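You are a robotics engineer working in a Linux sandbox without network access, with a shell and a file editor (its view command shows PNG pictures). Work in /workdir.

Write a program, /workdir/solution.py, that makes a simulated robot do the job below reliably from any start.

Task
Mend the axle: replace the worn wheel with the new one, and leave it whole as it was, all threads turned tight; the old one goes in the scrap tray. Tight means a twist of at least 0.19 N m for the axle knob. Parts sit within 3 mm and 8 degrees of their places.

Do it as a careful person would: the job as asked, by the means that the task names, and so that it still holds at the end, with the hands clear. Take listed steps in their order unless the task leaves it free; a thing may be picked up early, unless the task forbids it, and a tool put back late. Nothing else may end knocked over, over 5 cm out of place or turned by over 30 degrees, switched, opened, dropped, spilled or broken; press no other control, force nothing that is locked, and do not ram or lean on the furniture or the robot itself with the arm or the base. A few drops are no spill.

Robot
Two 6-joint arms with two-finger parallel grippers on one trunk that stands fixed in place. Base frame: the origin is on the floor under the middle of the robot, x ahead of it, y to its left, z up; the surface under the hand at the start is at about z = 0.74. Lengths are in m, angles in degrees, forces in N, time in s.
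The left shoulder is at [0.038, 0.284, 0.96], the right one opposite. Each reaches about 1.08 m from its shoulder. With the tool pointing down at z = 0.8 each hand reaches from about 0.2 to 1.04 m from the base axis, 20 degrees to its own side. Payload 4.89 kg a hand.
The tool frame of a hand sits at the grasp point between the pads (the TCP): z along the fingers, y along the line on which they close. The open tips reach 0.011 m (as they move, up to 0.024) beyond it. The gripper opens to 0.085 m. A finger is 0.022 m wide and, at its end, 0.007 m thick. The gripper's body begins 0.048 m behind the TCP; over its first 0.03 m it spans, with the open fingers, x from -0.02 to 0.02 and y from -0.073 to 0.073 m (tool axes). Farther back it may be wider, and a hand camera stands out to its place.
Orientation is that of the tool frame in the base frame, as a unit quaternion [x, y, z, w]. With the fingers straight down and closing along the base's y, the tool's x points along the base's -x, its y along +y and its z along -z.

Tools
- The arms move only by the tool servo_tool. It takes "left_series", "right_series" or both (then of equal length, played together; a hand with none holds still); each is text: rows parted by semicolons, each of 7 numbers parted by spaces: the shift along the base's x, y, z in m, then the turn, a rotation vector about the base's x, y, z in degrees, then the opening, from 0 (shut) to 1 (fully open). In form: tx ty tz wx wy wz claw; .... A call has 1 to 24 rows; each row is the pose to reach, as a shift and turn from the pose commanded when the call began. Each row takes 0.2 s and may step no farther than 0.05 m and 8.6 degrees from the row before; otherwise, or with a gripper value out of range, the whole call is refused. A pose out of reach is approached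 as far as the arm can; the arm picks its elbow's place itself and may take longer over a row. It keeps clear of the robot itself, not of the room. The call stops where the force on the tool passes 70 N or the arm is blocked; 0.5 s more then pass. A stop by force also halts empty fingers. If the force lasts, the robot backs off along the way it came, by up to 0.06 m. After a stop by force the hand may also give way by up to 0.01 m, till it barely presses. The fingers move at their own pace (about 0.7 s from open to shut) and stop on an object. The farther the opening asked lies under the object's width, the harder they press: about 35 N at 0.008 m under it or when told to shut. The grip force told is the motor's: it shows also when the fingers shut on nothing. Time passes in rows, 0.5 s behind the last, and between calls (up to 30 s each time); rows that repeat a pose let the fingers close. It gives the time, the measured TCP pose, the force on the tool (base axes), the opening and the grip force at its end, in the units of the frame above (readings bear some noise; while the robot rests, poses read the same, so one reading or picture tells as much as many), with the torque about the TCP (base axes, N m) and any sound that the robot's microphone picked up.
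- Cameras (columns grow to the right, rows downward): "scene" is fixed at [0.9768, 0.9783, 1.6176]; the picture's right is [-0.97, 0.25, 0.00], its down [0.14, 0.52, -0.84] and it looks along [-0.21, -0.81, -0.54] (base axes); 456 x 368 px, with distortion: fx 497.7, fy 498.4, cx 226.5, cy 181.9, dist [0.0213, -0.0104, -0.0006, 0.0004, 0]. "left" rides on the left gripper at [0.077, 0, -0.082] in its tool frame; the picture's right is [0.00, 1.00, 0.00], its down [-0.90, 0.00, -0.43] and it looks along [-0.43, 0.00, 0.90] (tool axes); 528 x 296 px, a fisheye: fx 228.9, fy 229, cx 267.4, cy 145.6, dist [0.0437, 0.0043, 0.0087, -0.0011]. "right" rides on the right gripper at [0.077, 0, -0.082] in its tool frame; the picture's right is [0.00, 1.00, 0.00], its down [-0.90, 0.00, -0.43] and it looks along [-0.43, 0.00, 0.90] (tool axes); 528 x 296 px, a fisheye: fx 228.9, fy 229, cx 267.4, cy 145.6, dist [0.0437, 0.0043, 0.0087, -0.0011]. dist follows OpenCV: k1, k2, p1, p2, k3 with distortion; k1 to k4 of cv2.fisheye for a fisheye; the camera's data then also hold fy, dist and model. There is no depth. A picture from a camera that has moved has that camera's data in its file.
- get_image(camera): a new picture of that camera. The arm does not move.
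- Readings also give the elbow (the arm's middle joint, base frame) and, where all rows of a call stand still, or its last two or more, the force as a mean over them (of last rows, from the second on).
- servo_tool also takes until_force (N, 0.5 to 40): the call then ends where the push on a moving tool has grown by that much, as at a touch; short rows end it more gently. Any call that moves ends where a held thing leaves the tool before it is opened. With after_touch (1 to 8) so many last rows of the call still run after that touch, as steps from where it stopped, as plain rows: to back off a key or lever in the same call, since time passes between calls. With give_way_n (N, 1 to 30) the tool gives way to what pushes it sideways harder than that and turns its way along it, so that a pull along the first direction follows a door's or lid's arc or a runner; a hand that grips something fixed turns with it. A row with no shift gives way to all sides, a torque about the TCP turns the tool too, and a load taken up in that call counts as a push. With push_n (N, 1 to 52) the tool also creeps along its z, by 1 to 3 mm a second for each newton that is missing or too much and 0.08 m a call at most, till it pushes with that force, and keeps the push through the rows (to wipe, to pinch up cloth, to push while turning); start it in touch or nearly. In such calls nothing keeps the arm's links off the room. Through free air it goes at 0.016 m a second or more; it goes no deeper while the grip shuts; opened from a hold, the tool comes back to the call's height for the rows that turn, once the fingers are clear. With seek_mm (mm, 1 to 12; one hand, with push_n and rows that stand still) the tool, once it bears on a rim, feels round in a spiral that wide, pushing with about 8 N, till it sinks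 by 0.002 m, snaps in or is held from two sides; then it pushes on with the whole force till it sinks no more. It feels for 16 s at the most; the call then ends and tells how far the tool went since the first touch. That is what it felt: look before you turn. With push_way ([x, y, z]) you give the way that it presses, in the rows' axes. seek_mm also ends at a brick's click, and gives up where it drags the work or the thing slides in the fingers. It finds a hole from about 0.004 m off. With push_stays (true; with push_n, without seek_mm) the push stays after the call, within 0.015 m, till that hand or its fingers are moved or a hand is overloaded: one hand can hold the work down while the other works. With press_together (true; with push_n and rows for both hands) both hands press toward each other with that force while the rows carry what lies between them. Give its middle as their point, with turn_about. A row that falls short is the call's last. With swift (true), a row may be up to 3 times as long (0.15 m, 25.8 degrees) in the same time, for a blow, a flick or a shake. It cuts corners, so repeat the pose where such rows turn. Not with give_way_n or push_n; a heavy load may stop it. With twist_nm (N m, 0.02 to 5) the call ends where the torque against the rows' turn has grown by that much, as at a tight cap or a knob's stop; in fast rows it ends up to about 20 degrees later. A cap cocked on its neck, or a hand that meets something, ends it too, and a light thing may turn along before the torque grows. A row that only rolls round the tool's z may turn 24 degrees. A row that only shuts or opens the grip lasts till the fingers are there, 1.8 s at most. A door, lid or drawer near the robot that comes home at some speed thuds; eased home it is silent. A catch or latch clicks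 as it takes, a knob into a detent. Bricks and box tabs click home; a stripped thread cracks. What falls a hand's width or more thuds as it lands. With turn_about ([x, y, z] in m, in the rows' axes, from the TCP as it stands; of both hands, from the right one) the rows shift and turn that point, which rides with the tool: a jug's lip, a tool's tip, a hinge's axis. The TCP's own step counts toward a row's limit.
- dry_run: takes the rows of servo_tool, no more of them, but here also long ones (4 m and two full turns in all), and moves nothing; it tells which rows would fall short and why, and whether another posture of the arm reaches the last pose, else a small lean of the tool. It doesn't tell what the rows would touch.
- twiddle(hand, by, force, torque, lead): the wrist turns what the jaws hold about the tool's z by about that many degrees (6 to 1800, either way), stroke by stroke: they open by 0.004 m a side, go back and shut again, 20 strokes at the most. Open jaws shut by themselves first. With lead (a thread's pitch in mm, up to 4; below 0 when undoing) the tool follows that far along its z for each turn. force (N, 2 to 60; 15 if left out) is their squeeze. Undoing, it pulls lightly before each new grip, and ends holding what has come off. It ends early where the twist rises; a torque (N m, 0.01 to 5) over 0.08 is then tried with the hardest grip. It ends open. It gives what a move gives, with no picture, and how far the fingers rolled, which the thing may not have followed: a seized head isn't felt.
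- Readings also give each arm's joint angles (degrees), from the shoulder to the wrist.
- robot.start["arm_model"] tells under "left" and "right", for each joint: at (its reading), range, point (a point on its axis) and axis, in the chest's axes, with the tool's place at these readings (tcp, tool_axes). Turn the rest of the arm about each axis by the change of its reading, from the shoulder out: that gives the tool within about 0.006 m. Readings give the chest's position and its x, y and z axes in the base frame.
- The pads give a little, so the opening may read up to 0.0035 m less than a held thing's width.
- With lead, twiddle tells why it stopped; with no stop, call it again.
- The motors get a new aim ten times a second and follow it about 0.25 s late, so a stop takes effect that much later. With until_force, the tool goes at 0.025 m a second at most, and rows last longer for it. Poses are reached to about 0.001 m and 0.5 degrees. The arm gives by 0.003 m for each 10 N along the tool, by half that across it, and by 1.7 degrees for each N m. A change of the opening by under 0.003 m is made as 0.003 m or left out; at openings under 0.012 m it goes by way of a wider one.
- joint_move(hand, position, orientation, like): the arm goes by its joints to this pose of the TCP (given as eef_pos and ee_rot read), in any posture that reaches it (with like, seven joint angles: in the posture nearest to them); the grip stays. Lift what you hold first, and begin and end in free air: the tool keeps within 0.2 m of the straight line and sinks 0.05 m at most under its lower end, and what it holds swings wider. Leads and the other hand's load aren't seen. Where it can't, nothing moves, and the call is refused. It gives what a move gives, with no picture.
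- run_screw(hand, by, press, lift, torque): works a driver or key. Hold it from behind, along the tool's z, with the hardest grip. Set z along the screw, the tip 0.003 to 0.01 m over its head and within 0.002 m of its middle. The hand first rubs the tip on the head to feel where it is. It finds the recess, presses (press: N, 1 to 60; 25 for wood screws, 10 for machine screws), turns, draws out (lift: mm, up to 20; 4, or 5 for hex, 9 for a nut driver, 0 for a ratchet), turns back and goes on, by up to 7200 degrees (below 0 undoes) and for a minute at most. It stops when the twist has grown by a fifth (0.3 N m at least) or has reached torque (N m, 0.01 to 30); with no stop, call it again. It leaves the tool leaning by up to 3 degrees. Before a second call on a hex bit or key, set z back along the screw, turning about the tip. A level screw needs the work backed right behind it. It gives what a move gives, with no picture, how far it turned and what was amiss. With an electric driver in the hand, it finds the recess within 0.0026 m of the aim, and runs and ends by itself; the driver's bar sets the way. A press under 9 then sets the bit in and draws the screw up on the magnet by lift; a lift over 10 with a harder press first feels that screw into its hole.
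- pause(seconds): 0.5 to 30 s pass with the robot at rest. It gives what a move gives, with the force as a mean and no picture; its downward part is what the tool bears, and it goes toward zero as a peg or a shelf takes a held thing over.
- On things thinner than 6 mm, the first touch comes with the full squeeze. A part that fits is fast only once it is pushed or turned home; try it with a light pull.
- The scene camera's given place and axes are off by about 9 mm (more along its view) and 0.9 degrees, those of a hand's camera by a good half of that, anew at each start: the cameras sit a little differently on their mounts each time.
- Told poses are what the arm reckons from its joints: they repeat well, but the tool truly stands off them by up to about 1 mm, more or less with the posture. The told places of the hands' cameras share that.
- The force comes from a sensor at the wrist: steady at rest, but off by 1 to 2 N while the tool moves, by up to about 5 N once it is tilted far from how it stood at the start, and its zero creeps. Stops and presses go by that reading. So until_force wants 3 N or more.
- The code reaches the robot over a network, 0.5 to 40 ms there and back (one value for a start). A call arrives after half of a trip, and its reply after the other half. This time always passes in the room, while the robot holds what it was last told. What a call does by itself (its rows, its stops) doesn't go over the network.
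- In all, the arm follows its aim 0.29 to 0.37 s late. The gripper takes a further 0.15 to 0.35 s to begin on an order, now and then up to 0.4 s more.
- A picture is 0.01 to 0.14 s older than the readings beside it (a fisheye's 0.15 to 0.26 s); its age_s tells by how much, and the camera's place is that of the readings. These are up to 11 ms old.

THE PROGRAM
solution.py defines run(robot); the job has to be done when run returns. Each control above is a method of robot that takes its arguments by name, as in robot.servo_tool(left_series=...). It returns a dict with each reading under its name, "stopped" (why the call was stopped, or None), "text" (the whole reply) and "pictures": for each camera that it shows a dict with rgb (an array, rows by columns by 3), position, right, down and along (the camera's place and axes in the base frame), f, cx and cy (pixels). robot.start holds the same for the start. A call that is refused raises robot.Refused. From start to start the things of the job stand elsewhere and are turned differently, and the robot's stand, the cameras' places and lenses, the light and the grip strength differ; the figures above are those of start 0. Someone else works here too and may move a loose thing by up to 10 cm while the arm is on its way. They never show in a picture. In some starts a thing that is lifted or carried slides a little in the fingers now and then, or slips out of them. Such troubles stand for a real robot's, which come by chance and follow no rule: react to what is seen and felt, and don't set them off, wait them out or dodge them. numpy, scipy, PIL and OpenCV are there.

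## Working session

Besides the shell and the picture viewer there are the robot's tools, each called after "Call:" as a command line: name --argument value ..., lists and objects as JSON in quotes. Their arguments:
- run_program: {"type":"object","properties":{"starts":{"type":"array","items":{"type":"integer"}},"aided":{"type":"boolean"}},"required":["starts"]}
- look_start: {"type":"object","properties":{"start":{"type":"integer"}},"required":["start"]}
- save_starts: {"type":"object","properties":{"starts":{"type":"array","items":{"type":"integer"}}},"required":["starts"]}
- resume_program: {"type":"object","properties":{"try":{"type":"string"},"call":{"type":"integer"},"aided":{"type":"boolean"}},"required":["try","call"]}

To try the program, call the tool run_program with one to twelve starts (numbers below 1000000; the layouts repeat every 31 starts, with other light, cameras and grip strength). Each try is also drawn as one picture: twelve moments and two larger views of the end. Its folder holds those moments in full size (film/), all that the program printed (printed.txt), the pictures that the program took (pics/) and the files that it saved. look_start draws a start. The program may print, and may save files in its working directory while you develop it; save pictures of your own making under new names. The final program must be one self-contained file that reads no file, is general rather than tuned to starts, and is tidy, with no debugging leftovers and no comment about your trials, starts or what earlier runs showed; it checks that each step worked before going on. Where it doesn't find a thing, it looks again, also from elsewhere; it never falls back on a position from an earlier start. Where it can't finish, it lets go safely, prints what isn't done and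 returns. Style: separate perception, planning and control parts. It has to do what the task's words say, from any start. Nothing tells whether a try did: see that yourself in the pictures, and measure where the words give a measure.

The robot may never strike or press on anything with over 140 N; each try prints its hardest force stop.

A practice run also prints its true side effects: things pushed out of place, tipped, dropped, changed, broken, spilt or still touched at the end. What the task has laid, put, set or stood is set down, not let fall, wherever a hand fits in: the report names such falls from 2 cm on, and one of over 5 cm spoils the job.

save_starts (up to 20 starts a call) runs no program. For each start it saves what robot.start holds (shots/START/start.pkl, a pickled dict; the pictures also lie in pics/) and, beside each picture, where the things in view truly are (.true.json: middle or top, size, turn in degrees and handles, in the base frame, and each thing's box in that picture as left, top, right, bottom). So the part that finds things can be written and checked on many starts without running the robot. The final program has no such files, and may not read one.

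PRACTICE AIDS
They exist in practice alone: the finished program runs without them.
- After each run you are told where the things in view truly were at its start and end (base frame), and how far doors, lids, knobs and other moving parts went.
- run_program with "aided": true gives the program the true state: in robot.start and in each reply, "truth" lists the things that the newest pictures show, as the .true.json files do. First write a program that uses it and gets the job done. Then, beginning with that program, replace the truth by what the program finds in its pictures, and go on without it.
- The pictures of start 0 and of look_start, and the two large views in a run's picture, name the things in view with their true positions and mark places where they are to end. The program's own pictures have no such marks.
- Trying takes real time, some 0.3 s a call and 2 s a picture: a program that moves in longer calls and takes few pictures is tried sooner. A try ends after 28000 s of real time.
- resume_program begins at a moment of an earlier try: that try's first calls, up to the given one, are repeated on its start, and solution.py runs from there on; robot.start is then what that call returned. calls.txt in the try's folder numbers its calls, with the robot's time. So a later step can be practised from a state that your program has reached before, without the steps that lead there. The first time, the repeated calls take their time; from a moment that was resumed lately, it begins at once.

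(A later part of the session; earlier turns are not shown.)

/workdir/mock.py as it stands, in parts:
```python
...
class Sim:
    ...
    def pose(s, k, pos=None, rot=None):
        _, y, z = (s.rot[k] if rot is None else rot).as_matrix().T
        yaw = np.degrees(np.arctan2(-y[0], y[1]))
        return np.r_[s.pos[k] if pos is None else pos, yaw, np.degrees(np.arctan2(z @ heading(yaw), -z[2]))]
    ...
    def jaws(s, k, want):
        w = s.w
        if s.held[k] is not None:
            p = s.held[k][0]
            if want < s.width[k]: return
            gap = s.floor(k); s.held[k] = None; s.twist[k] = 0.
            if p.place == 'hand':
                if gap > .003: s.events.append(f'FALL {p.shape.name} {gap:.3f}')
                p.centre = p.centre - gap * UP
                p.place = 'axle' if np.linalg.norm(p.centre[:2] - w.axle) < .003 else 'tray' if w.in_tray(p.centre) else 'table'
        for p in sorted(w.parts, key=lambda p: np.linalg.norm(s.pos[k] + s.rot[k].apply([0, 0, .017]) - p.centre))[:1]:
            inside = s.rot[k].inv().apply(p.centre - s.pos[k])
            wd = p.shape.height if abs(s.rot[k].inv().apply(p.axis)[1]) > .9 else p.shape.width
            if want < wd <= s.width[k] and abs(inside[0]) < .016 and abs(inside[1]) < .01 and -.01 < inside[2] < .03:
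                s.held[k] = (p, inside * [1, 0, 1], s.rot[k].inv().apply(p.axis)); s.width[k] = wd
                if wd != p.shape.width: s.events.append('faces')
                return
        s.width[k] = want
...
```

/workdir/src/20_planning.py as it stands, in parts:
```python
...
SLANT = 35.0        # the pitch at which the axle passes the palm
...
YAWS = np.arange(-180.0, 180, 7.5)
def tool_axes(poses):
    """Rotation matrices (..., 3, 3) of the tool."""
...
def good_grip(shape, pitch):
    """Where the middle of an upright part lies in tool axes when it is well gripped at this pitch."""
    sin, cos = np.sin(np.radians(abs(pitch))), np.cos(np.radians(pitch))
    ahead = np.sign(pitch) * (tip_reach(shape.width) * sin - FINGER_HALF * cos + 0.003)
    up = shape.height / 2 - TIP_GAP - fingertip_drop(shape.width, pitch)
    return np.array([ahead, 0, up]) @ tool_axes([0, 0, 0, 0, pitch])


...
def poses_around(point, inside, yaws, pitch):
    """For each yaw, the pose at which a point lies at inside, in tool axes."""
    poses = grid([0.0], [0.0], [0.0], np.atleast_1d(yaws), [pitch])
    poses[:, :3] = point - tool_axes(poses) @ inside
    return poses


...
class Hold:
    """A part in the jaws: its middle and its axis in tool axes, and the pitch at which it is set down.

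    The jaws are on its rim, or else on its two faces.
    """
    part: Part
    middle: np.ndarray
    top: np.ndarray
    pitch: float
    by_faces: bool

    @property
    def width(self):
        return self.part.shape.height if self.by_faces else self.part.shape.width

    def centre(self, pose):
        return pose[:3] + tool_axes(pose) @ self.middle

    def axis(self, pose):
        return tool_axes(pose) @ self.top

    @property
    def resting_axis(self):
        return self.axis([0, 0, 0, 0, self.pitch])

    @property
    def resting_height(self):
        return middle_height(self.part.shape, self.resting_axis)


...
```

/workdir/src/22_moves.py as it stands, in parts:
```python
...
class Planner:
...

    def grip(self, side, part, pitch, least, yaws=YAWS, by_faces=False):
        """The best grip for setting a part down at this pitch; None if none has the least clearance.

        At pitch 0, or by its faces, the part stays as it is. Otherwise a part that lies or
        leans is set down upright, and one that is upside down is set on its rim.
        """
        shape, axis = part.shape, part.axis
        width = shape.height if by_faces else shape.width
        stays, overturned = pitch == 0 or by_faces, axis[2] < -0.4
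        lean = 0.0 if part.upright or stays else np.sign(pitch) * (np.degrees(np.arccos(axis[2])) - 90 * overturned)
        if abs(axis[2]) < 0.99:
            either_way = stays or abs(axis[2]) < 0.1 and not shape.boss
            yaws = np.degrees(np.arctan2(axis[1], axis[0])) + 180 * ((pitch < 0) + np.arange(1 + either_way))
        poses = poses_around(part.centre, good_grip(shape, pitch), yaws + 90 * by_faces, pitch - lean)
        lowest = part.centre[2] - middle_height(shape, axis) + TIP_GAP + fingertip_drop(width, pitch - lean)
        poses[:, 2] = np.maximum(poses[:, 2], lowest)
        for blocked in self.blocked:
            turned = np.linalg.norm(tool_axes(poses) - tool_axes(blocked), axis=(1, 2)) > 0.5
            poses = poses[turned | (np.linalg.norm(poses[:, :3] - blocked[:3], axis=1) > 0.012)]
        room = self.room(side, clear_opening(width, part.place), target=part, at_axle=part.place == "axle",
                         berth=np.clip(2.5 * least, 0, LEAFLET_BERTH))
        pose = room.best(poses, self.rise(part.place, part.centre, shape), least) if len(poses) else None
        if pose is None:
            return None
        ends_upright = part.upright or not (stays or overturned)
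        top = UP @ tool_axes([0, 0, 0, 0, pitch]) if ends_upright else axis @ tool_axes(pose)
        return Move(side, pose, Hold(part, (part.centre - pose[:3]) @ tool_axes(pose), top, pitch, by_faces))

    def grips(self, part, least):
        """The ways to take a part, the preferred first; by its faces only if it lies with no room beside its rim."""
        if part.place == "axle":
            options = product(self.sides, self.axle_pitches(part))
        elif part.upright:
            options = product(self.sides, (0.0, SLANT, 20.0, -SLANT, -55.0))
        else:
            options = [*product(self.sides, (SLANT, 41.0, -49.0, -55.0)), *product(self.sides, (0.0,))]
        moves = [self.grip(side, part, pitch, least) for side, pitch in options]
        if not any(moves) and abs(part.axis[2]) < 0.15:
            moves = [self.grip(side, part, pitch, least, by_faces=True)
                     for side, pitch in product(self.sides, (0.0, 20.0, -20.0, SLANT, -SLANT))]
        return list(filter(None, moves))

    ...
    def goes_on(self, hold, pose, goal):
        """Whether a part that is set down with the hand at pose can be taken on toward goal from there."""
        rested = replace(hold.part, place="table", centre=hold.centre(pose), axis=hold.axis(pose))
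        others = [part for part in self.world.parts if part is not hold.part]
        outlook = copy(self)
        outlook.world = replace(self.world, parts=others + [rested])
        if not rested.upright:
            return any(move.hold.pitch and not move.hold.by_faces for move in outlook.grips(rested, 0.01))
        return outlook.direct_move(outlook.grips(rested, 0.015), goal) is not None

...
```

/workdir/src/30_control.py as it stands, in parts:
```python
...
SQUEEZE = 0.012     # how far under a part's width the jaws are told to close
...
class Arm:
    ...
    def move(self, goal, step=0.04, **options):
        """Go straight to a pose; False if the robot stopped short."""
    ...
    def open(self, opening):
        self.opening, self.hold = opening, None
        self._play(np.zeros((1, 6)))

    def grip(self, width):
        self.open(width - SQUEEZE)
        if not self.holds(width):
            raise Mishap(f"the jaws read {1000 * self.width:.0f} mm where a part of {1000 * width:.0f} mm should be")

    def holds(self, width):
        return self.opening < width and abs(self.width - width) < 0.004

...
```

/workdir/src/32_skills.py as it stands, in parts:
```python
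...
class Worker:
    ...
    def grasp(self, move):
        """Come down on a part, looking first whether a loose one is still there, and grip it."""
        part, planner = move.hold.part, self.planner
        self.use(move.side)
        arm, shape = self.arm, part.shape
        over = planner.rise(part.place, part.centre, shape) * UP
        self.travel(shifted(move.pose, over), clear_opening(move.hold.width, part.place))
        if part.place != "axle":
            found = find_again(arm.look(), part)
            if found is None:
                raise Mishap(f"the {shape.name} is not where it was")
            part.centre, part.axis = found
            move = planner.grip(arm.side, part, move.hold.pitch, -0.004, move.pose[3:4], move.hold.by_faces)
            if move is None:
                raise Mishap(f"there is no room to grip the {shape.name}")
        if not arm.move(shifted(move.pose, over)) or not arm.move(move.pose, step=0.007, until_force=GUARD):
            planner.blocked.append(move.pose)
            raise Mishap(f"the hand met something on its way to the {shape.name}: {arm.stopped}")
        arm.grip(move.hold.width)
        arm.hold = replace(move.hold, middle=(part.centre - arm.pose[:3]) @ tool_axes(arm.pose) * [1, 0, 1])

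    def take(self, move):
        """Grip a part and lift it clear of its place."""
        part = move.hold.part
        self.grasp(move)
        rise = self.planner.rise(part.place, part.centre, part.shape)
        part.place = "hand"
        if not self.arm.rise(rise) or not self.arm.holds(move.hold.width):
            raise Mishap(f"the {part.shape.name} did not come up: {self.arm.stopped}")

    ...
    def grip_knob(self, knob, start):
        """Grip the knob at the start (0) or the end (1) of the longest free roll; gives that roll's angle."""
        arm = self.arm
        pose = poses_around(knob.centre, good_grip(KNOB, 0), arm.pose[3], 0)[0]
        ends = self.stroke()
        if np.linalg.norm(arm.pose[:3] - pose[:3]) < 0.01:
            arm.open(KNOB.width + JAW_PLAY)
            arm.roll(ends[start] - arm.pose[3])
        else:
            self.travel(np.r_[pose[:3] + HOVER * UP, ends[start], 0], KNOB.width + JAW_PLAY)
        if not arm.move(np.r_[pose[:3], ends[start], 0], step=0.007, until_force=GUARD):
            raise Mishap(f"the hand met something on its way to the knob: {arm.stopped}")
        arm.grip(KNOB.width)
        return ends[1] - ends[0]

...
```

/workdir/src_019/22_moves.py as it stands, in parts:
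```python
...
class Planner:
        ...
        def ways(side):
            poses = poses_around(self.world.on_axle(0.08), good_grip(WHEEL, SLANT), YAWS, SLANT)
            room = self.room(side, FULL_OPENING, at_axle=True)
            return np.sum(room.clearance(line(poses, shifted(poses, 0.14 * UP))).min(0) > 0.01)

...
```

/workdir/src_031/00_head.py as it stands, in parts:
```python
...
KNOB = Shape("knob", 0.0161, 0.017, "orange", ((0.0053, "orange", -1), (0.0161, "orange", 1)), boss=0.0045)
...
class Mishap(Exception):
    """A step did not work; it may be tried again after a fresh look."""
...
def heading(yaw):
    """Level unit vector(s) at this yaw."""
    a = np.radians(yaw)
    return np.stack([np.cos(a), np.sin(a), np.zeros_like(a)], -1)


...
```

```bash
cd /workdir; tail -4 runs/030_start132/solution.py; head -n -2 solution.py > s.tmp; tail -2 runs/030_start132/solution.py >> s.tmp; mv s.tmp solution.py; tail -4 solution.py; tail -30 runs/030_start136/notes.txt | cut -c1-170; tail -16 runs/030_start132/notes.txt | cut -c1-170
```

```text
SAB_SEED, SAB_MAX = 0, 3
SAB_P = {'wheel': .3, 'worn wheel': .4, 'short spacer': .0, 'long spacer': .0, 'knob': .0}
SAB_MAX = 2
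SAB_P = {'wheel': .1, 'worn wheel': .1, 'short spacer': .5, 'long spacer': .5, 'knob': .0}
SAB_SEED, SAB_MAX = 0, 3
SAB_P = {'wheel': .3, 'worn wheel': .4, 'short spacer': .0, 'long spacer': .0, 'knob': .0}
SAB_MAX = 2
SAB_P = {'wheel': .1, 'worn wheel': .1, 'short spacer': .5, 'long spacer': .5, 'knob': .0}
 378   732 inspect short spacer [0.6997 0.1594 0.7466] [0.6992 0.1587 0.7466] 0.9532
 384   743 identify short spacer [0.699 0.1586 0.7466] [0 0 1] 0.9568 0.9506
 384   743 move short spacer left [0.7069 0.1596 0.7677 -172.5 35] 35 axle None
 389   756 confirm short spacer [0.6982 0.1583 0.7466] [-0.8678 -0.3272 0] 0.9115
 391   759 PRINT Trying again: the hand met something on its way to the short spacer: stopped in row 8 (left hand): the force on the tool changed by as much as was ask
 396   772 stray [0.6997 0.1592 0.7466]
 399   775 inspect short spacer [0.6997 0.1592 0.7466] [0.6993 0.1585 0.7466] 0.9642
 405   786 identify short spacer [0.6991 0.1585 0.7466] [0 0 1] 0.9599 0.9592
 405   786 move short spacer left [0.707 0.1595 0.7677 -172.5 35] 35 axle None
 410   798 confirm short spacer [0.6983 0.1584 0.7466] [-0.8132 -0.0121 0] 0.9112
 412   801 PRINT Trying again: the hand met something on its way to the short spacer: stopped in row 7 (left hand): the force on the tool changed by as much as was ask
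 417   814 stray [0.6996 0.1593 0.7466]
 420   817 inspect short spacer [0.6996 0.1593 0.7466] [0.699 0.1587 0.7466] 0.9633
 426   828 identify short spacer [0.6989 0.1587 0.7466] [0 0 1] 0.9571 0.9526
 426   828 move short spacer left [0.7067 0.1597 0.7677 -172.5 35] 35 axle None
 431   840 confirm short spacer [0.6985 0.1581 0.7466] [-0.348 -0.5627 0] 0.9068
 433   843 PRINT Trying again: the hand met something on its way to the short spacer: stopped in row 7 (left hand): the force on the tool changed by as much as was ask
 438   856 stray [0.6997 0.1594 0.7466]
 441   859 inspect short spacer [0.6997 0.1594 0.7466] [0.6996 0.1587 0.7466] 0.9621
 447   870 identify short spacer [0.6992 0.1585 0.7466] [0 0 1] 0.9561 0.9551
 447   870 move short spacer left [0.707 0.1596 0.7677 -172.5 35] 35 axle None
 453   883 confirm short spacer [0.6985 0.1582 0.7466] [-0.7144 -0.3154 0] 0.9106
 455   886 PRINT Trying again: the hand met something on its way to the short spacer: stopped in row 7 (left hand): the force on the tool changed by as much as was ask
 460   899 stray [0.6999 0.1595 0.7466]
 463   902 inspect short spacer [0.6999 0.1595 0.7466] [0.6993 0.1585 0.7466] 0.9596
 469   913 identify short spacer [0.699 0.1585 0.7466] [0 0 1] 0.9623 0.9582
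 469   913 move short spacer left [0.7069 0.1595 0.7677 -172.5 35] 35 axle None
 475   926 confirm short spacer [0.6986 0.1582 0.7466] [-0.4709 -0.2367 0] 0.9039
 477   930 PRINT Trying again: the hand met something on its way to the short spacer: stopped in row 8 (left hand): the force on the tool changed by as much as was ask
 482   946 PRINT Stopped at putting the axle together: the short spacer could not be put in its place. Not done: putting the axle together, tightening the knob, checki
 280   538 inspect long spacer [0.7246 0.0147 0.7515] [0.7246 0.0143 0.7515] 0.7699
 283   542 identify long spacer [0.7247 0.0149 0.7515] [-0.9484 0.3172 0] 0.8132 0.7521
 283   542 PRINT Trying again: no arm has a way to move the long spacer
 287   547 stray [0.7246 0.0147 0.7515]
 290   551 inspect long spacer [0.7246 0.0147 0.7515] [0.7245 0.0153 0.7515] 0.8509
 293   555 identify long spacer [0.7248 0.0154 0.7515] [-0.9335 0.3586 0] 0.7509 0.6765
 293   555 PRINT Trying again: no arm has a way to move the long spacer
 297   560 stray [0.7252 0.015 0.7515]
 300   564 inspect long spacer [0.7252 0.015 0.7515] [0.7247 0.0143 0.7515] 0.8025
 303   568 identify long spacer [0.7248 0.0148 0.7515] [-0.95 0.3124 0] 0.833 0.7934
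 303   568 PRINT Trying again: no arm has a way to move the long spacer
 307   574 stray [0.7246 0.0148 0.7515]
 310   577 inspect long spacer [0.7246 0.0148 0.7515] [0.7245 0.0153 0.7515] 0.8492
 313   581 identify long spacer [0.7247 0.0155 0.7515] [-0.9337 0.358 0] 0.7652 0.6999
 313   581 PRINT Trying again: no arm has a way to move the long spacer
 317   591 PRINT Stopped at putting the axle together: the long spacer could not be put in its place. Not done: putting the axle together, tightening the knob, checkin
```

Call:
run_program --starts '[132,136,130,134]' --aided true

```text
start 132: the program ran to its end; ended at 829 s after 412 calls; force stops 0; side effects: none; picture: runs/032_start132/film.png
truly, at the start (base frame, m): wheel middle [0.85, -0.1, 0.789], turned 90.0 degrees; wheel middle [0.882, 0.063, 0.749], turned 114.0 degrees; long spacer middle [0.85, -0.1, 0.844], turned 90.0 degrees; wheel middle [0.85, -0.1, 0.867], turned 90.0 degrees; wheel middle [0.85, -0.1, 0.899], turned 90.0 degrees; axle knob middle [0.85, -0.1, 0.918], turned 90.0 degrees; worn wheel middle [0.85, -0.1, 0.821], turned 90.0 degrees; scrap tray top [0.839, 0.214, 0.744], turned 77.0 degrees; axle leaflet middle [0.602, -0.096, 0.873], turned 87.0 degrees; scrap tray middle [0.839, 0.214, 0.755], turned 77.0 degrees
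truly, at the end (base frame, m): wheel middle [0.85, -0.1, 0.789], turned 90.0 degrees; wheel middle [0.849, -0.1, 0.821], turned 159.0 degrees; long spacer middle [0.85, -0.1, 0.844], turned 7.0 degrees; wheel middle [0.85, -0.099, 0.867], turned 91.0 degrees; short spacer middle [0.85, -0.099, 0.883], turned 83.0 degrees; wheel middle [0.85, -0.099, 0.899], turned 90.0 degrees; axle knob middle [0.85, -0.1, 0.918], turned 179.0 degrees; worn wheel middle [0.852, 0.212, 0.753], turned 142.0 degrees; scrap tray top [0.839, 0.214, 0.744], turned 77.0 degrees
The axle is mended and the worn wheel is in the scrap tray.
real 1076 s, sim 829 s, calls 412

start 136: the program ran to its end; ended at 773 s after 410 calls; force stops 0; side effects: none; picture: runs/032_start136/film.png
truly, at the start (base frame, m): wheel middle [0.65, 0.15, 0.789], turned -90.0 degrees; wheel middle [0.556, 0.146, 0.749], turned 76.0 degrees; long spacer middle [0.65, 0.15, 0.844], turned -90.0 degrees; wheel middle [0.65, 0.15, 0.867], turned -90.0 degrees; wheel middle [0.65, 0.15, 0.899], turned -90.0 degrees; axle knob middle [0.65, 0.15, 0.918], turned -90.0 degrees; worn wheel middle [0.65, 0.15, 0.821], turned -90.0 degrees; scrap tray top [0.561, -0.084, 0.744], turned -9.0 degrees; scrap tray middle [0.561, -0.084, 0.755], turned -9.0 degrees
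truly, at the end (base frame, m): wheel middle [0.65, 0.15, 0.789], turned -90.0 degrees; wheel middle [0.649, 0.15, 0.821], turned 76.0 degrees; long spacer middle [0.65, 0.15, 0.844], turned -83.0 degrees; wheel middle [0.649, 0.15, 0.867], turned -94.0 degrees; short spacer middle [0.651, 0.15, 0.883], turned 98.0 degrees; wheel middle [0.65, 0.149, 0.899], turned -115.0 degrees; axle knob middle [0.65, 0.15, 0.918], turned -12.0 degrees; worn wheel middle [0.56, -0.097, 0.753], turned -172.0 degrees; scrap tray top [0.561, -0.084, 0.744], turned -9.0 degrees
The axle is mended and the worn wheel is in the scrap tray.
real 1003 s, sim 773 s, calls 410

start 130: the program ran to its end; ended at 643 s after 338 calls; force stops 0; side effects: none; picture: runs/032_start130/film.png
truly, at the start (base frame, m): wheel middle [0.8, 0.1, 0.789], turned -90.0 degrees; wheel middle [0.895, 0.045, 0.749], turned -59.0 degrees; long spacer middle [0.8, 0.1, 0.844], turned -90.0 degrees; wheel middle [0.8, 0.1, 0.867], turned -90.0 degrees; wheel middle [0.8, 0.1, 0.899], turned -90.0 degrees; axle knob middle [0.8, 0.1, 0.918], turned -90.0 degrees; worn wheel middle [0.8, 0.1, 0.821], turned -90.0 degrees; scrap tray top [0.726, -0.111, 0.744], turned -91.0 degrees; scrap tray middle [0.726, -0.111, 0.755], turned -91.0 degrees
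truly, at the end (base frame, m): wheel middle [0.8, 0.1, 0.789], turned -89.0 degrees; short spacer middle [0.8, 0.1, 0.805], turned -89.0 degrees; wheel middle [0.8, 0.1, 0.821], turned 31.0 degrees; long spacer middle [0.748, -0.028, 0.75], turned 52.0 degrees; wheel middle [0.8, 0.276, 0.749], turned -75.0 degrees; short spacer middle [0.65, 0.026, 0.747], turned -91.0 degrees; wheel middle [0.701, 0.225, 0.749], turned -83.0 degrees; axle knob middle [0.675, 0.126, 0.748], turned -31.0 degrees; worn wheel middle [0.741, -0.112, 0.753], turned -111.0 degrees; scrap tray top [0.726, -0.111, 0.744], turned -91.0 degrees
Stopped at putting the axle together: the long spacer could not be put in its place. Not done: putting the axle together, tightening the knob, checking the tray.
real 808 s, sim 643 s, calls 338

start 134: the program ran to its end; ended at 856 s after 439 calls; force stops 0; side effects: none; picture: runs/032_start134/film.png
truly, at the start (base frame, m): wheel middle [0.65, 0.15, 0.789], turned -90.0 degrees; wheel middle [0.48, -0.009, 0.749], turned -141.0 degrees; long spacer middle [0.65, 0.15, 0.844], turned -90.0 degrees; wheel middle [0.65, 0.15, 0.867], turned -90.0 degrees; wheel middle [0.65, 0.15, 0.899], turned -90.0 degrees; axle knob middle [0.65, 0.15, 0.918], turned -90.0 degrees; worn wheel middle [0.65, 0.15, 0.821], turned -90.0 degrees; scrap tray top [0.669, -0.124, 0.744], turned -98.0 degrees
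truly, at the end (base frame, m): wheel middle [0.65, 0.15, 0.789], turned -90.0 degrees; wheel middle [0.65, 0.15, 0.821], turned -126.0 degrees; long spacer middle [0.65, 0.15, 0.844], turned -158.0 degrees; wheel middle [0.65, 0.15, 0.867], turned -106.0 degrees; short spacer middle [0.651, 0.15, 0.883], turned -82.0 degrees; wheel middle [0.651, 0.15, 0.899], turned -92.0 degrees; axle knob middle [0.65, 0.15, 0.918], turned -10.0 degrees; worn wheel middle [0.684, -0.126, 0.753], turned -82.0 degrees; scrap tray top [0.669, -0.124, 0.744], turned -98.0 degrees
The axle is mended and the worn wheel is in the scrap tray.
real 1103 s, sim 856 s, calls 439
```

```bash
cd /workdir; cp final_v3.py solution.py; for s in 132 136 134; do echo == $s; grep -E "DROP|PRINT|identify| move " runs/032_start$s/notes.txt | cut -c1-170; done; echo == 130; sed -n '/DROP/,$p' runs/032_start130/notes.txt | cut -c1-170 | head -70; grep things runs/032_start130/notes.txt
```

```text
== 132
  59   118 identify wheel [0.8813 0.0628 0.7497] [0 0 1] 0.8641 0.7401
  99   210 move knob right [0.8491 -0.0997 0.9442 15 0] 0 table [0.7741 -0.2497 0.7407]
 112   235 move wheel right [0.8491 -0.0997 0.9135 15 0] 0 table [0.7741 -0.3497 0.7407]
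 126   260 move short spacer right [0.8491 -0.0997 0.9029 15 0] 0 table [0.8741 -0.2497 0.7407]
 140   286 move wheel right [0.8449 -0.1039 0.8841 45 35] 35 table [0.6741 -0.3997 0.7407]
 154   315 move long spacer right [0.8443 -0.106 0.8588 52.5 35] 35 table [0.9741 -0.1497 0.7407]
 162   337 DROP long spacer [0.9247 -0.1298 0.8992]
 164   340 PRINT Trying again: the arm stopped on its way: the held thing left the tool
 182   370 identify long spacer [0.9471 0.105 0.7514] [0.4914 0.8709 0] 0.671 0.6191
 182   370 move worn wheel left [0.8468 -0.0941 0.8383 -67.5 35] 35 tray None
 196   414 move wheel left [0.8836 0.0683 0.7661 -112.5 35] 35 axle None
 215   450 move long spacer left [0.9463 0.1055 0.7689 150.6 -20] -20 table [0.7991 0.0753 0.7407]
 224   472 DROP long spacer [0.8531 0.0914 0.8069]
 226   474 PRINT Trying again: the arm stopped on its way: the held thing left the tool
 237   490 identify long spacer [0.7894 0.0978 0.7514] [-0.8503 0.5263 0] 0.7637 0.7238
 237   490 move long spacer left [0.7894 0.0978 0.7669 -31.76 0] 0 table [0.6991 0.2003 0.7407]
 252   518 move long spacer left [0.692 0.2126 0.7656 120 -55] 35 axle None
 272   560 move wheel right [0.6689 -0.4027 0.7661 30 35] 35 axle None
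 293   603 move short spacer right [0.8741 -0.2497 0.7669 0 0] 0 axle None
 315   641 move wheel right [0.7741 -0.3497 0.7635 -7.5 0] 0 axle None
 335   672 move knob right [0.7741 -0.2497 0.7662 22.5 0] 0 axle None
 412   829 PRINT The axle is mended and the worn wheel is in the scrap tray.
== 136
  63   126 identify wheel [0.5547 0.1466 0.7487] [0 0 1] 0.8933 0.8169
 104   214 move knob left [0.6496 0.15 0.9432 -15 0] 0 table [0.5496 0.275 0.7397]
 117   238 move wheel left [0.6496 0.15 0.9125 -15 0] 0 table [0.7496 0.275 0.7397]
 125   252 DROP wheel [0.7072 0.2214 0.8966]
 127   254 PRINT Trying again: the arm stopped on its way: the held thing left the tool
 145   282 identify wheel [0.7068 0.2202 0.7487] [0 0 1] 0.8754 0.7936
 145   282 move short spacer left [0.6496 0.15 0.9019 -15 0] 0 table [0.6496 0.325 0.7397]
 152   300 DROP short spacer [0.6491 0.1542 0.9619]
 154   302 PRINT Trying again: the arm stopped on its way: the held thing left the tool
 172   332 identify short spacer [0.5791 0.2768 0.7467] [0 0 1] 0.9113 0.8787
 172   332 move wheel left [0.6438 0.1515 0.8831 -15 35] 35 table [0.6746 0.325 0.7397]
 186   363 move long spacer left [0.6419 0.152 0.8578 -15 35] 35 table [0.7746 0.125 0.7397]
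 200   393 move worn wheel left [0.6437 0.1516 0.8373 -15 35] 35 tray None
 214   426 move wheel left [0.5489 0.1482 0.7651 -15 35] 35 axle None
 233   461 move long spacer left [0.7735 0.1328 0.7678 -82.5 35] 35 axle None
 253   498 move wheel left [0.6686 0.325 0.7651 0 35] 35 axle None
 261   509 PRINT Trying again: the wheel did not come up: stopped in row 10 (left hand): the held thing left the tool; the commanded pose is now the measured one
 272   526 identify wheel [0.6705 0.3226 0.7487] [0 0 1] 0.8708 0.7776
 272   526 move wheel left [0.6645 0.3226 0.7651 0 35] 35 axle None
 292   561 move short spacer left [0.5791 0.2768 0.7659 0 0] 0 axle None
 312   591 move wheel left [0.7068 0.2202 0.7625 7.5 0] 0 axle None
 332   620 move knob left [0.5496 0.275 0.7652 0 0] 0 axle None
 410   773 PRINT The axle is mended and the worn wheel is in the scrap tray.
== 134
  57   121 identify wheel [0.481 -0.008 0.7491] [0 0 1] 0.9133 0.8373
  98   211 move knob left [0.6505 0.1504 0.9436 -15 0] 0 table [0.5255 0.1754 0.7401]
 111   235 move wheel left [0.6505 0.1504 0.9129 -15 0] 0 table [0.7505 0.2754 0.7401]
 125   259 move short spacer left [0.6505 0.1504 0.9023 -15 0] 0 table [0.5505 0.2754 0.7401]
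 139   284 move wheel left [0.6448 0.152 0.8835 -15 35] 35 table [0.6505 0.3004 0.7401]
 153   310 move long spacer left [0.6429 0.1525 0.8582 -15 35] 35 table [0.7755 0.1254 0.7401]
 160   328 DROP long spacer [0.6885 0.1421 0.9527]
 162   331 PRINT Trying again: the arm stopped on its way: the held thing left the tool
 179   364 identify long spacer [0.8984 0.1615 0.7508] [0.6437 0.7652 0] 0.7719 0.7459
 179   364 move worn wheel left [0.6446 0.152 0.8377 -15 35] 35 tray None
 192   399 move wheel left [0.4759 -0.005 0.7655 -30 35] 35 axle None
 211   434 move long spacer left [0.8906 0.1522 0.7676 49.93 41] -49 table [0.5255 0.0754 0.7401]
 221   451 DROP long spacer [0.562 0.0993 0.9051]
 223   454 PRINT Trying again: the arm stopped on its way: the held thing left the tool
 241   492 identify long spacer [0.7959 0.0144 0.7508] [-0.9521 0.3058 0] 0.6998 0.6575
 241   492 move long spacer right [0.783 0.0186 0.7663 162.2 -49] 41 table [0.5255 0.0754 0.7401]
 259   529 move long spacer left [0.5182 0.0785 0.7682 -22.5 35] 35 axle None
 281   570 move wheel left [0.6446 0.3012 0.7655 -7.5 35] 35 axle None
 285   574 PRINT Trying again: the wheel is not where it was
 297   590 identify wheel [0.6815 0.3638 0.7491] [0 0 1] 0.8595 0.7506
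 297   590 move wheel left [0.6756 0.363 0.7655 7.5 35] 35 axle None
 316   624 move short spacer left [0.5505 0.2754 0.7663 0 0] 0 axle None
 338   670 move wheel left [0.7505 0.2754 0.7629 0 0] 0 axle None
 358   700 move knob left [0.5255 0.1754 0.7656 -30 0] 0 axle None
 439   856 PRINT The axle is mended and the worn wheel is in the scrap tray.
== 130
 162   328 DROP long spacer [0.7209 0.1002 0.9183]
 164   330 PRINT Trying again: the arm stopped on its way: the held thing left the tool
 171   349 felt False
 174   354 stray [0.7204 0.102 0.754]
 177   357 inspect long spacer [0.7204 0.102 0.754] [0.7209 0.1017 0.754] 0.9391
 181   365 identify long spacer [0.7208 0.1016 0.754] [0 0 1] 0.9505 0.9411
 181   365 STEP scrapping the worn wheel
 181   365 move worn wheel left [0.7947 0.1021 0.8376 -15 35] 35 tray None
 190   389 slide worn wheel -1
 190   389 tray [0.726 -0.114 -92] [0.729 -0.112 -91]
 192   395 put worn wheel tray [0.2931 -0.1136 0.1862]
 194   399 STEP putting the axle together
 194   399 move wheel left [0.8966 0.0521 0.7654 -105 35] 35 axle None
 200   406 confirm wheel [0.8949 0.0452 0.749] [-0.0832 -1.179 0] 0.8295
 208   420 slide wheel -0.5
 212   430 thread [-0.0159 -0.6318 -0.0578] False
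 212   430 put wheel axle [-0.0159 -0.6318 -0.0578]
 216   439 seated? wheel [0.4746 0.3275 0] 0.7929
 216   439 move long spacer left [0.714 0.1055 0.7681 -30 35] 35 axle None
 219   442 confirm long spacer [0.7214 0.1009 0.754] [0.5417 -0.6211 0] 0.9049
 225   453 DROP long spacer [0.7545 0.1007 0.9563]
 227   455 PRINT Trying again: the arm stopped on its way: the held thing left the tool
 235   476 felt False
 238   479 stray [0.7474 -0.0245 0.7507]
 241   486 inspect long spacer [0.7474 -0.0245 0.7507] [0.748 -0.0259 0.7507] 0.8417
 246   495 identify long spacer [0.7487 -0.0264 0.7507] [-0.7682 0.6402 0] 0.8399 0.8368
 246   495 PRINT Trying again: no arm has a way to move the long spacer
 250   501 stray [0.7505 -0.0253 0.7507]
 253   504 inspect long spacer [0.7505 -0.0253 0.7507] [0.7498 -0.0256 0.7507] 0.8905
 257   512 identify long spacer [0.7494 -0.0257 0.7507] [-0.7397 0.673 0] 0.8305 0.7745
 257   512 PRINT Trying again: no arm has a way to move the long spacer
 261   518 stray [0.7467 -0.0285 0.7507]
 264   522 inspect long spacer [0.7467 -0.0285 0.7507] [0.7476 -0.0275 0.7507] 0.9033
 268   530 identify long spacer [0.7483 -0.0268 0.7507] [-0.7562 0.6543 0] 0.8696 0.8544
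 268   530 PRINT Trying again: no arm has a way to move the long spacer
 272   536 stray [0.7502 -0.0251 0.7507]
 275   539 inspect long spacer [0.7502 -0.0251 0.7507] [0.75 -0.0253 0.7507] 0.894
 279   547 identify long spacer [0.7494 -0.0259 0.7507] [-0.7526 0.6585 0] 0.8393 0.7958
 279   547 PRINT Trying again: no arm has a way to move the long spacer
 283   553 stray [0.7469 -0.0284 0.7507]
 286   556 inspect long spacer [0.7469 -0.0284 0.7507] [0.7481 -0.0273 0.7507] 0.8881
 290   564 identify long spacer [0.7487 -0.0266 0.7507] [-0.7629 0.6465 0] 0.8624 0.8407
 290   564 PRINT Trying again: no arm has a way to move the long spacer
 294   570 stray [0.7503 -0.0247 0.7507]
 297   573 inspect long spacer [0.7503 -0.0247 0.7507] [0.7498 -0.0254 0.7507] 0.8862
 301   580 identify long spacer [0.7493 -0.0258 0.7507] [-0.7495 0.662 0] 0.8201 0.7694
 301   580 PRINT Trying again: no arm has a way to move the long spacer
 305   586 stray [0.7471 -0.0284 0.7507]
 308   590 inspect long spacer [0.7471 -0.0284 0.7507] [0.7476 -0.0273 0.7507] 0.894
 312   598 identify long spacer [0.7483 -0.0265 0.7507] [-0.7474 0.6644 0] 0.8798 0.8722
 312   598 PRINT Trying again: no arm has a way to move the long spacer
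 316   604 stray [0.75 -0.025 0.7507]
 319   607 inspect long spacer [0.75 -0.025 0.7507] [0.7499 -0.0252 0.7507] 0.8814
 323   615 identify long spacer [0.7493 -0.0257 0.7507] [-0.7497 0.6617 0] 0.8329 0.7983
 323   615 PRINT Trying again: no arm has a way to move the long spacer
 327   621 stray [0.747 -0.0279 0.7507]
 330   624 inspect long spacer [0.747 -0.0279 0.7507] [0.7479 -0.0271 0.7507] 0.8922
 334   632 identify long spacer [0.7485 -0.0264 0.7507] [-0.7422 0.6702 0] 0.861 0.8372
 334   632 PRINT Trying again: no arm has a way to move the long spacer
 338   643 PRINT Stopped at putting the axle together: the long spacer could not be put in its place. Not done: putting the axle together, tightening the knob, checkin
  50    87 things [1.118 0.1176 -84] [0.726 -0.114 -92] [0.8006 0.1005 0] (-4.232, 3.354, -5.413, -6.032)
```

View /workdir/runs/032_start130/film.png

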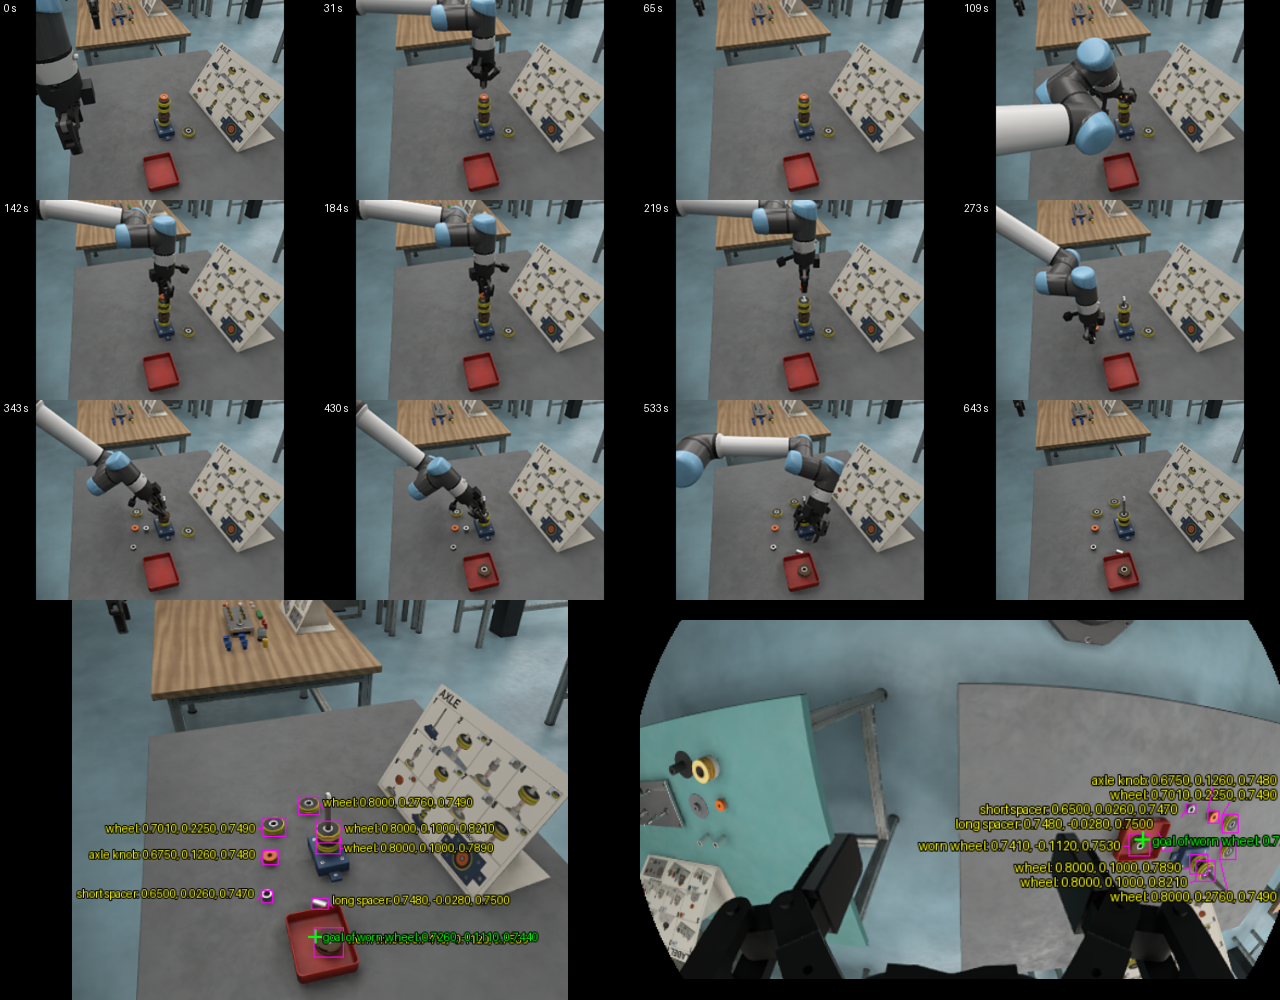

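```bash
cd /workdir; rm -rf src_032; cp -r src src_032; python3 - <<'E'
def sub(f, *pairs):
    s = open(f).read()
    for a, b in pairs:
        assert s.count(a) == 1, (f, a, s.count(a))
        s = s.replace(a, b)
    open(f, 'w').write(s)

sub('src/20_planning.py',
('''    The jaws are on its rim, or else on its two faces.
''', '''    askew is how far the jaws are turned from a square grip on its rim; width is what lies between them.
'''),
('''    by_faces: bool

    @property
    def width(self):
        return self.part.shape.height if self.by_faces else self.part.shape.width
''', '''    askew: float
    width: float
'''))

sub('src/22_moves.py',
('yaws=YAWS, by_faces=False):', 'yaws=YAWS, askew=0.0):'),
('At pitch 0, or by its faces, the part stays', 'At pitch 0, or gripped askew, the part stays'),
('''        width = shape.height if by_faces else shape.width
        stays, overturned = pitch == 0 or by_faces, axis[2] < -0.4
''', '''        width = np.abs(heading(askew)) @ [shape.width, shape.height, 0]
        stays, overturned = pitch == 0 or askew != 0, axis[2] < -0.4
'''),
('''            yaws = np.degrees(np.arctan2(axis[1], axis[0])) + 180 * ((pitch < 0) + np.arange(1 + either_way))
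        poses = poses_around(part.centre, good_grip(shape, pitch), yaws + 90 * by_faces, pitch - lean)
''', '''            ways = np.degrees(np.arctan2(axis[1], axis[0])) + askew + 180 * ((pitch < 0) + np.arange(1 + either_way))
            yaws = ways[(heading(ways) @ heading(yaws).T).max(1) > 0.5]
        poses = poses_around(part.centre, good_grip(shape, pitch), yaws, pitch - lean)
'''),
('top, pitch, by_faces))', 'top, pitch, askew, width))'),
('by its faces only if it lies with no room beside its rim."""', 'askew only if it lies with no room beside its rim."""'),
('''            moves = [self.grip(side, part, pitch, least, by_faces=True)
                     for side, pitch in product(self.sides, (0.0, 20.0, -20.0, SLANT, -SLANT))]
''', '''            options = product((90.0, 30.0, -30.0, 60.0, -60.0), self.sides, (0.0, 20.0, -20.0, SLANT, -SLANT))
            moves = [self.grip(side, part, pitch, least, askew=askew) for askew, side, pitch in options]
'''),
('not move.hold.by_faces', 'not move.hold.askew'))

sub('src/30_control.py',
('''    def grip(self, width):
        self.open(width - SQUEEZE)
        if not self.holds(width):
            raise Mishap(f"the jaws read {1000 * self.width:.0f} mm where a part of {1000 * width:.0f} mm should be")
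''', '''    def grip(self, narrowest, widest):
        """Close on a part whose width lies between these bounds; gives that width."""
        self.open(narrowest - SQUEEZE)
        width = np.clip(self.width, narrowest, widest)
        if not self.holds(width):
            raise Mishap(f"the jaws read {1000 * self.width:.0f} mm where a part of {1000 * width:.0f} mm should be")
        return width
'''))

s = open('src/32_skills.py').read().replace('arm.grip(KNOB.width)', 'arm.grip(KNOB.width, KNOB.width)'); open('src/32_skills.py', 'w').write(s)
sub('src/32_skills.py',
('move.hold.by_faces)', 'move.hold.askew)'),
('''        arm.grip(move.hold.width)
        arm.hold = replace(move.hold, middle=(part.centre - arm.pose[:3]) @ tool_axes(arm.pose) * [1, 0, 1])
''', '''        # Jaws that close askew may turn the part square, to its rim or to its faces.
        width = arm.grip(min(shape.width, shape.height) if move.hold.askew else shape.width, move.hold.width)
        middle = (part.centre - arm.pose[:3]) @ tool_axes(arm.pose) * [1, 0, 1]
        arm.hold = replace(move.hold, middle=middle, width=width)
'''),
('not self.arm.holds(move.hold.width)', 'not self.arm.holds(self.arm.hold.width)'))

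sub('mock.py',
("wd = p.shape.height if abs(s.rot[k].inv().apply(p.axis)[1]) > .9 else p.shape.width",
 "ay = abs(s.rot[k].inv().apply(p.axis)[1]); wd = p.shape.width if ay < .2 else p.shape.height * ay + p.shape.width * np.sqrt(max(1 - ay * ay, 0))"),
("s.events.append('faces')", "s.events.append('askew%.0f' % np.degrees(np.arcsin(min(ay, 1))))"))
E
grep -n "by_faces" src/*.py; cat t_wall.py; time python3 t_wall.py
```

```text
"""is there a move for a part that has come to rest against the leaflet, the jig or the tray?"""
from lab import *
st=pickle.load(open('shots/0/start.pkl','rb')); LY=pickle.load(open('layouts.pkl','rb'))
if len(sys.argv)>2: exec(''.join(open(f).read() for f in sorted(glob.glob(sys.argv[2]+'/[012]*.py'))))
rng=np.random.default_rng(1); R={}
for k in range(int(sys.argv[1])):
    l=LY[k%31]; w=World(axle=np.array(l['axle']),jig=np.r_[l['axle'],0],leaflet=np.array(l['leaflet']),tray=np.array(l['tray']))
    w.parts=[Part(s,z,'axle',w.on_axle(z+s.height/2)) for s,z in STACK[:3]]
    wall=rng.choice(['leaflet','jig','tray']); sh,lie=[(WHEEL,0),(LONG_SPACER,1),(SHORT_SPACER,1),(SHORT_SPACER,0)][rng.integers(4)]
    f=dict(leaflet=leaflet_distance,jig=jig_distance,tray=tray_distance)[wall]
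    for _ in range(100000):
        ax=heading(rng.uniform(0,180)) if lie else UP; c=lift(w.axle+rng.uniform(-.25,.25,2),w.table+middle_height(sh,ax))
        if f(c,w)>sh.ball+0.003: continue
        u=unit(np.cross(ax,[.3,.1,.9])); a=np.radians(np.arange(0,360,15))[:,None]
        pts=np.vstack([c+e*sh.height/2*ax+sh.radius*(np.cos(a)*u+np.sin(a)*np.cross(ax,u)) for e in (-1,1)])
        if 0<f(pts,w).min()<0.002 and min(g(pts,w).min() for g in (leaflet_distance,jig_distance,tray_distance))>0 and (wall!='leaflet' or local(c,w.leaflet,w.table)[1]<-.09): break
    else: continue
    part=Part(sh,0.09,'table',c,ax); w.parts.append(part)
    P=Planner(w,st); P.choose_main_arm(); P.spots=lift(w.axle+grid(span(.3,.05),span(.3,.05)),w.table); P.spots=P.spots[np.linalg.norm(P.spots[:,:2]-w.axle,axis=1)>.125]
    try: m=P.next_move(part,'axle'); r='faces' if getattr(m.hold,'by_faces',0) else 'ok'
    except Mishap: r='none'
    R.setdefault((str(wall),sh.name,lie),[]).append(r)
for k in sorted(R): print(k,{str(x):R[k].count(x) for x in sorted(set(R[k]))})Traceback (most recent call last):
  File "/workdir/t_wall.py", line 6, in <module>
    for k in range(int(sys.argv[1])):
                       ~~~~~~~~^^^
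IndexError: list index out of range

real	0m0.668s
user	0m0.673s
sys	0m0.076s
```

```bash
cd /workdir; sed -i "s/r='faces' if getattr(m.hold,'by_faces',0) else 'ok'/r='faces' if getattr(m.hold,'by_faces',0) else 'ask%d'%abs(m.hold.askew) if getattr(m.hold,'askew',0) else 'ok'/; s/0<f(pts,w).min()<0.002/0<f(pts,w).min()<GAP/; s/sh.ball+0.003/sh.ball+GAP+0.001/; s/^rng=/import os; GAP=float(os.environ.get('GAP',.002)); rng=/" t_wall.py
(time python3 t_wall.py 200 src_032 > m0.txt) 2>&1 | grep real & (time python3 t_wall.py 200 > m1.txt) 2>&1 | grep real; wait; cat m0.txt; echo; cat m1.txt; echo; (GAP=.015 python3 t_wall.py 200 src_032 > m0.txt & GAP=.015 python3 t_wall.py 200 > m1.txt; wait); cat m0.txt; echo; cat m1.txt
```

```text
real	0m41.562s
real	0m54.109s
('jig', 'long spacer', 1) {'faces': 1, 'none': 7, 'ok': 7}
('jig', 'short spacer', 0) {'none': 2, 'ok': 13}
('jig', 'short spacer', 1) {'none': 15, 'ok': 3}
('jig', 'wheel', 0) {'none': 1, 'ok': 19}
('leaflet', 'long spacer', 1) {'faces': 5, 'none': 3, 'ok': 12}
('leaflet', 'short spacer', 0) {'ok': 16}
('leaflet', 'short spacer', 1) {'faces': 3, 'none': 5, 'ok': 10}
('leaflet', 'wheel', 0) {'none': 1, 'ok': 18}
('tray', 'long spacer', 1) {'faces': 2, 'none': 2, 'ok': 9}
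('tray', 'short spacer', 0) {'ok': 14}
('tray', 'short spacer', 1) {'faces': 4, 'none': 3, 'ok': 8}
('tray', 'wheel', 0) {'ok': 16}

('jig', 'long spacer', 1) {'ask30': 6, 'ask60': 2, 'ask90': 1, 'none': 4, 'ok': 2}
('jig', 'short spacer', 0) {'none': 2, 'ok': 13}
('jig', 'short spacer', 1) {'ask30': 3, 'ask60': 3, 'none': 9, 'ok': 3}
('jig', 'wheel', 0) {'none': 1, 'ok': 19}
('leaflet', 'long spacer', 1) {'ask30': 3, 'ask60': 3, 'ask90': 4, 'none': 1, 'ok': 9}
('leaflet', 'short spacer', 0) {'ok': 16}
('leaflet', 'short spacer', 1) {'ask30': 2, 'ask60': 1, 'ask90': 3, 'none': 3, 'ok': 9}
('leaflet', 'wheel', 0) {'none': 1, 'ok': 18}
('tray', 'long spacer', 1) {'ask30': 7, 'ask60': 3, 'ok': 3}
('tray', 'short spacer', 0) {'ok': 14}
('tray', 'short spacer', 1) {'ask30': 6, 'ask60': 5, 'ask90': 2, 'ok': 2}
('tray', 'wheel', 0) {'ok': 16}

('jig', 'long spacer', 1) {'faces': 6, 'none': 5, 'ok': 7}
('jig', 'short spacer', 0) {'none': 2, 'ok': 16}
('jig', 'short spacer', 1) {'faces': 8, 'none': 6, 'ok': 7}
('jig', 'wheel', 0) {'none': 1, 'ok': 11}
('leaflet', 'long spacer', 1) {'faces': 6, 'none': 1, 'ok': 7}
('leaflet', 'short spacer', 0) {'ok': 18}
('leaflet', 'short spacer', 1) {'faces': 5, 'none': 1, 'ok': 6}
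('leaflet', 'wheel', 0) {'ok': 18}
('tray', 'long spacer', 1) {'faces': 6, 'ok': 9}
('tray', 'short spacer', 0) {'ok': 15}
('tray', 'short spacer', 1) {'faces': 6, 'none': 2, 'ok': 5}
('tray', 'wheel', 0) {'ok': 26}

('jig', 'long spacer', 1) {'ask30': 3, 'ask60': 3, 'ask90': 4, 'none': 3, 'ok': 5}
('jig', 'short spacer', 0) {'none': 2, 'ok': 16}
('jig', 'short spacer', 1) {'ask30': 4, 'ask60': 3, 'ask90': 6, 'none': 3, 'ok': 5}
('jig', 'wheel', 0) {'none': 1, 'ok': 11}
('leaflet', 'long spacer', 1) {'ask30': 2, 'ask60': 2, 'ask90': 4, 'none': 1, 'ok': 5}
('leaflet', 'short spacer', 0) {'ok': 18}
('leaflet', 'short spacer', 1) {'ask60': 2, 'ask90': 5, 'ok': 5}
('leaflet', 'wheel', 0) {'ok': 18}
('tray', 'long spacer', 1) {'ask30': 2, 'ask60': 4, 'ask90': 2, 'ok': 7}
('tray', 'short spacer', 0) {'ok': 15}
('tray', 'short spacer', 1) {'ask30': 3, 'ask60': 4, 'ask90': 5, 'ok': 1}
('tray', 'wheel', 0) {'ok': 26}
```

```bash
cd /workdir; cp -r src /tmp/srcA; sed -i 's/product((90.0, 30.0, -30.0, 60.0, -60.0), self.sides/product((90, 15, -15, 30, -30, 45, -45, 60, -60, 75, -75), self.sides/' /tmp/srcA/22_moves.py; (time python3 t_wall.py 200 /tmp/srcA > m0.txt) 2>&1 | grep real &  GAP=.015 python3 t_wall.py 200 /tmp/srcA > m1.txt; wait; cat m0.txt; echo; cat m1.txt
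```

```text
real	1m8.609s
('jig', 'long spacer', 1) {'ask15': 4, 'ask30': 3, 'ask45': 2, 'ask60': 1, 'ask75': 1, 'ask90': 1, 'none': 1, 'ok': 2}
('jig', 'short spacer', 0) {'none': 2, 'ok': 13}
('jig', 'short spacer', 1) {'ask15': 1, 'ask30': 3, 'ask45': 4, 'ask60': 2, 'none': 5, 'ok': 3}
('jig', 'wheel', 0) {'none': 1, 'ok': 19}
('leaflet', 'long spacer', 1) {'ask15': 2, 'ask30': 2, 'ask45': 3, 'ask60': 2, 'ask75': 1, 'ask90': 3, 'none': 1, 'ok': 6}
('leaflet', 'short spacer', 0) {'ok': 16}
('leaflet', 'short spacer', 1) {'ask30': 2, 'ask60': 1, 'ask75': 2, 'ask90': 1, 'none': 3, 'ok': 9}
('leaflet', 'wheel', 0) {'none': 1, 'ok': 18}
('tray', 'long spacer', 1) {'ask15': 5, 'ask30': 2, 'ask45': 2, 'ask60': 1, 'ask75': 1, 'ok': 2}
('tray', 'short spacer', 0) {'ok': 14}
('tray', 'short spacer', 1) {'ask15': 5, 'ask30': 3, 'ask60': 3, 'ask75': 1, 'ask90': 2, 'ok': 1}
('tray', 'wheel', 0) {'ok': 16}

('jig', 'long spacer', 1) {'ask15': 2, 'ask30': 2, 'ask45': 1, 'ask60': 2, 'ask75': 3, 'ask90': 1, 'none': 3, 'ok': 4}
('jig', 'short spacer', 0) {'none': 2, 'ok': 16}
('jig', 'short spacer', 1) {'ask30': 3, 'ask45': 2, 'ask60': 2, 'ask75': 1, 'ask90': 5, 'none': 3, 'ok': 5}
('jig', 'wheel', 0) {'none': 1, 'ok': 11}
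('leaflet', 'long spacer', 1) {'ask15': 1, 'ask30': 1, 'ask60': 2, 'ask75': 1, 'ask90': 3, 'none': 1, 'ok': 5}
('leaflet', 'short spacer', 0) {'ok': 18}
('leaflet', 'short spacer', 1) {'ask45': 3, 'ask75': 1, 'ask90': 4, 'ok': 4}
('leaflet', 'wheel', 0) {'ok': 18}
('tray', 'long spacer', 1) {'ask15': 2, 'ask45': 1, 'ask60': 3, 'ask90': 2, 'ok': 7}
('tray', 'short spacer', 0) {'ok': 15}
('tray', 'short spacer', 1) {'ask15': 2, 'ask30': 1, 'ask45': 2, 'ask60': 2, 'ask75': 1, 'ask90': 4, 'ok': 1}
('tray', 'wheel', 0) {'ok': 26}
```

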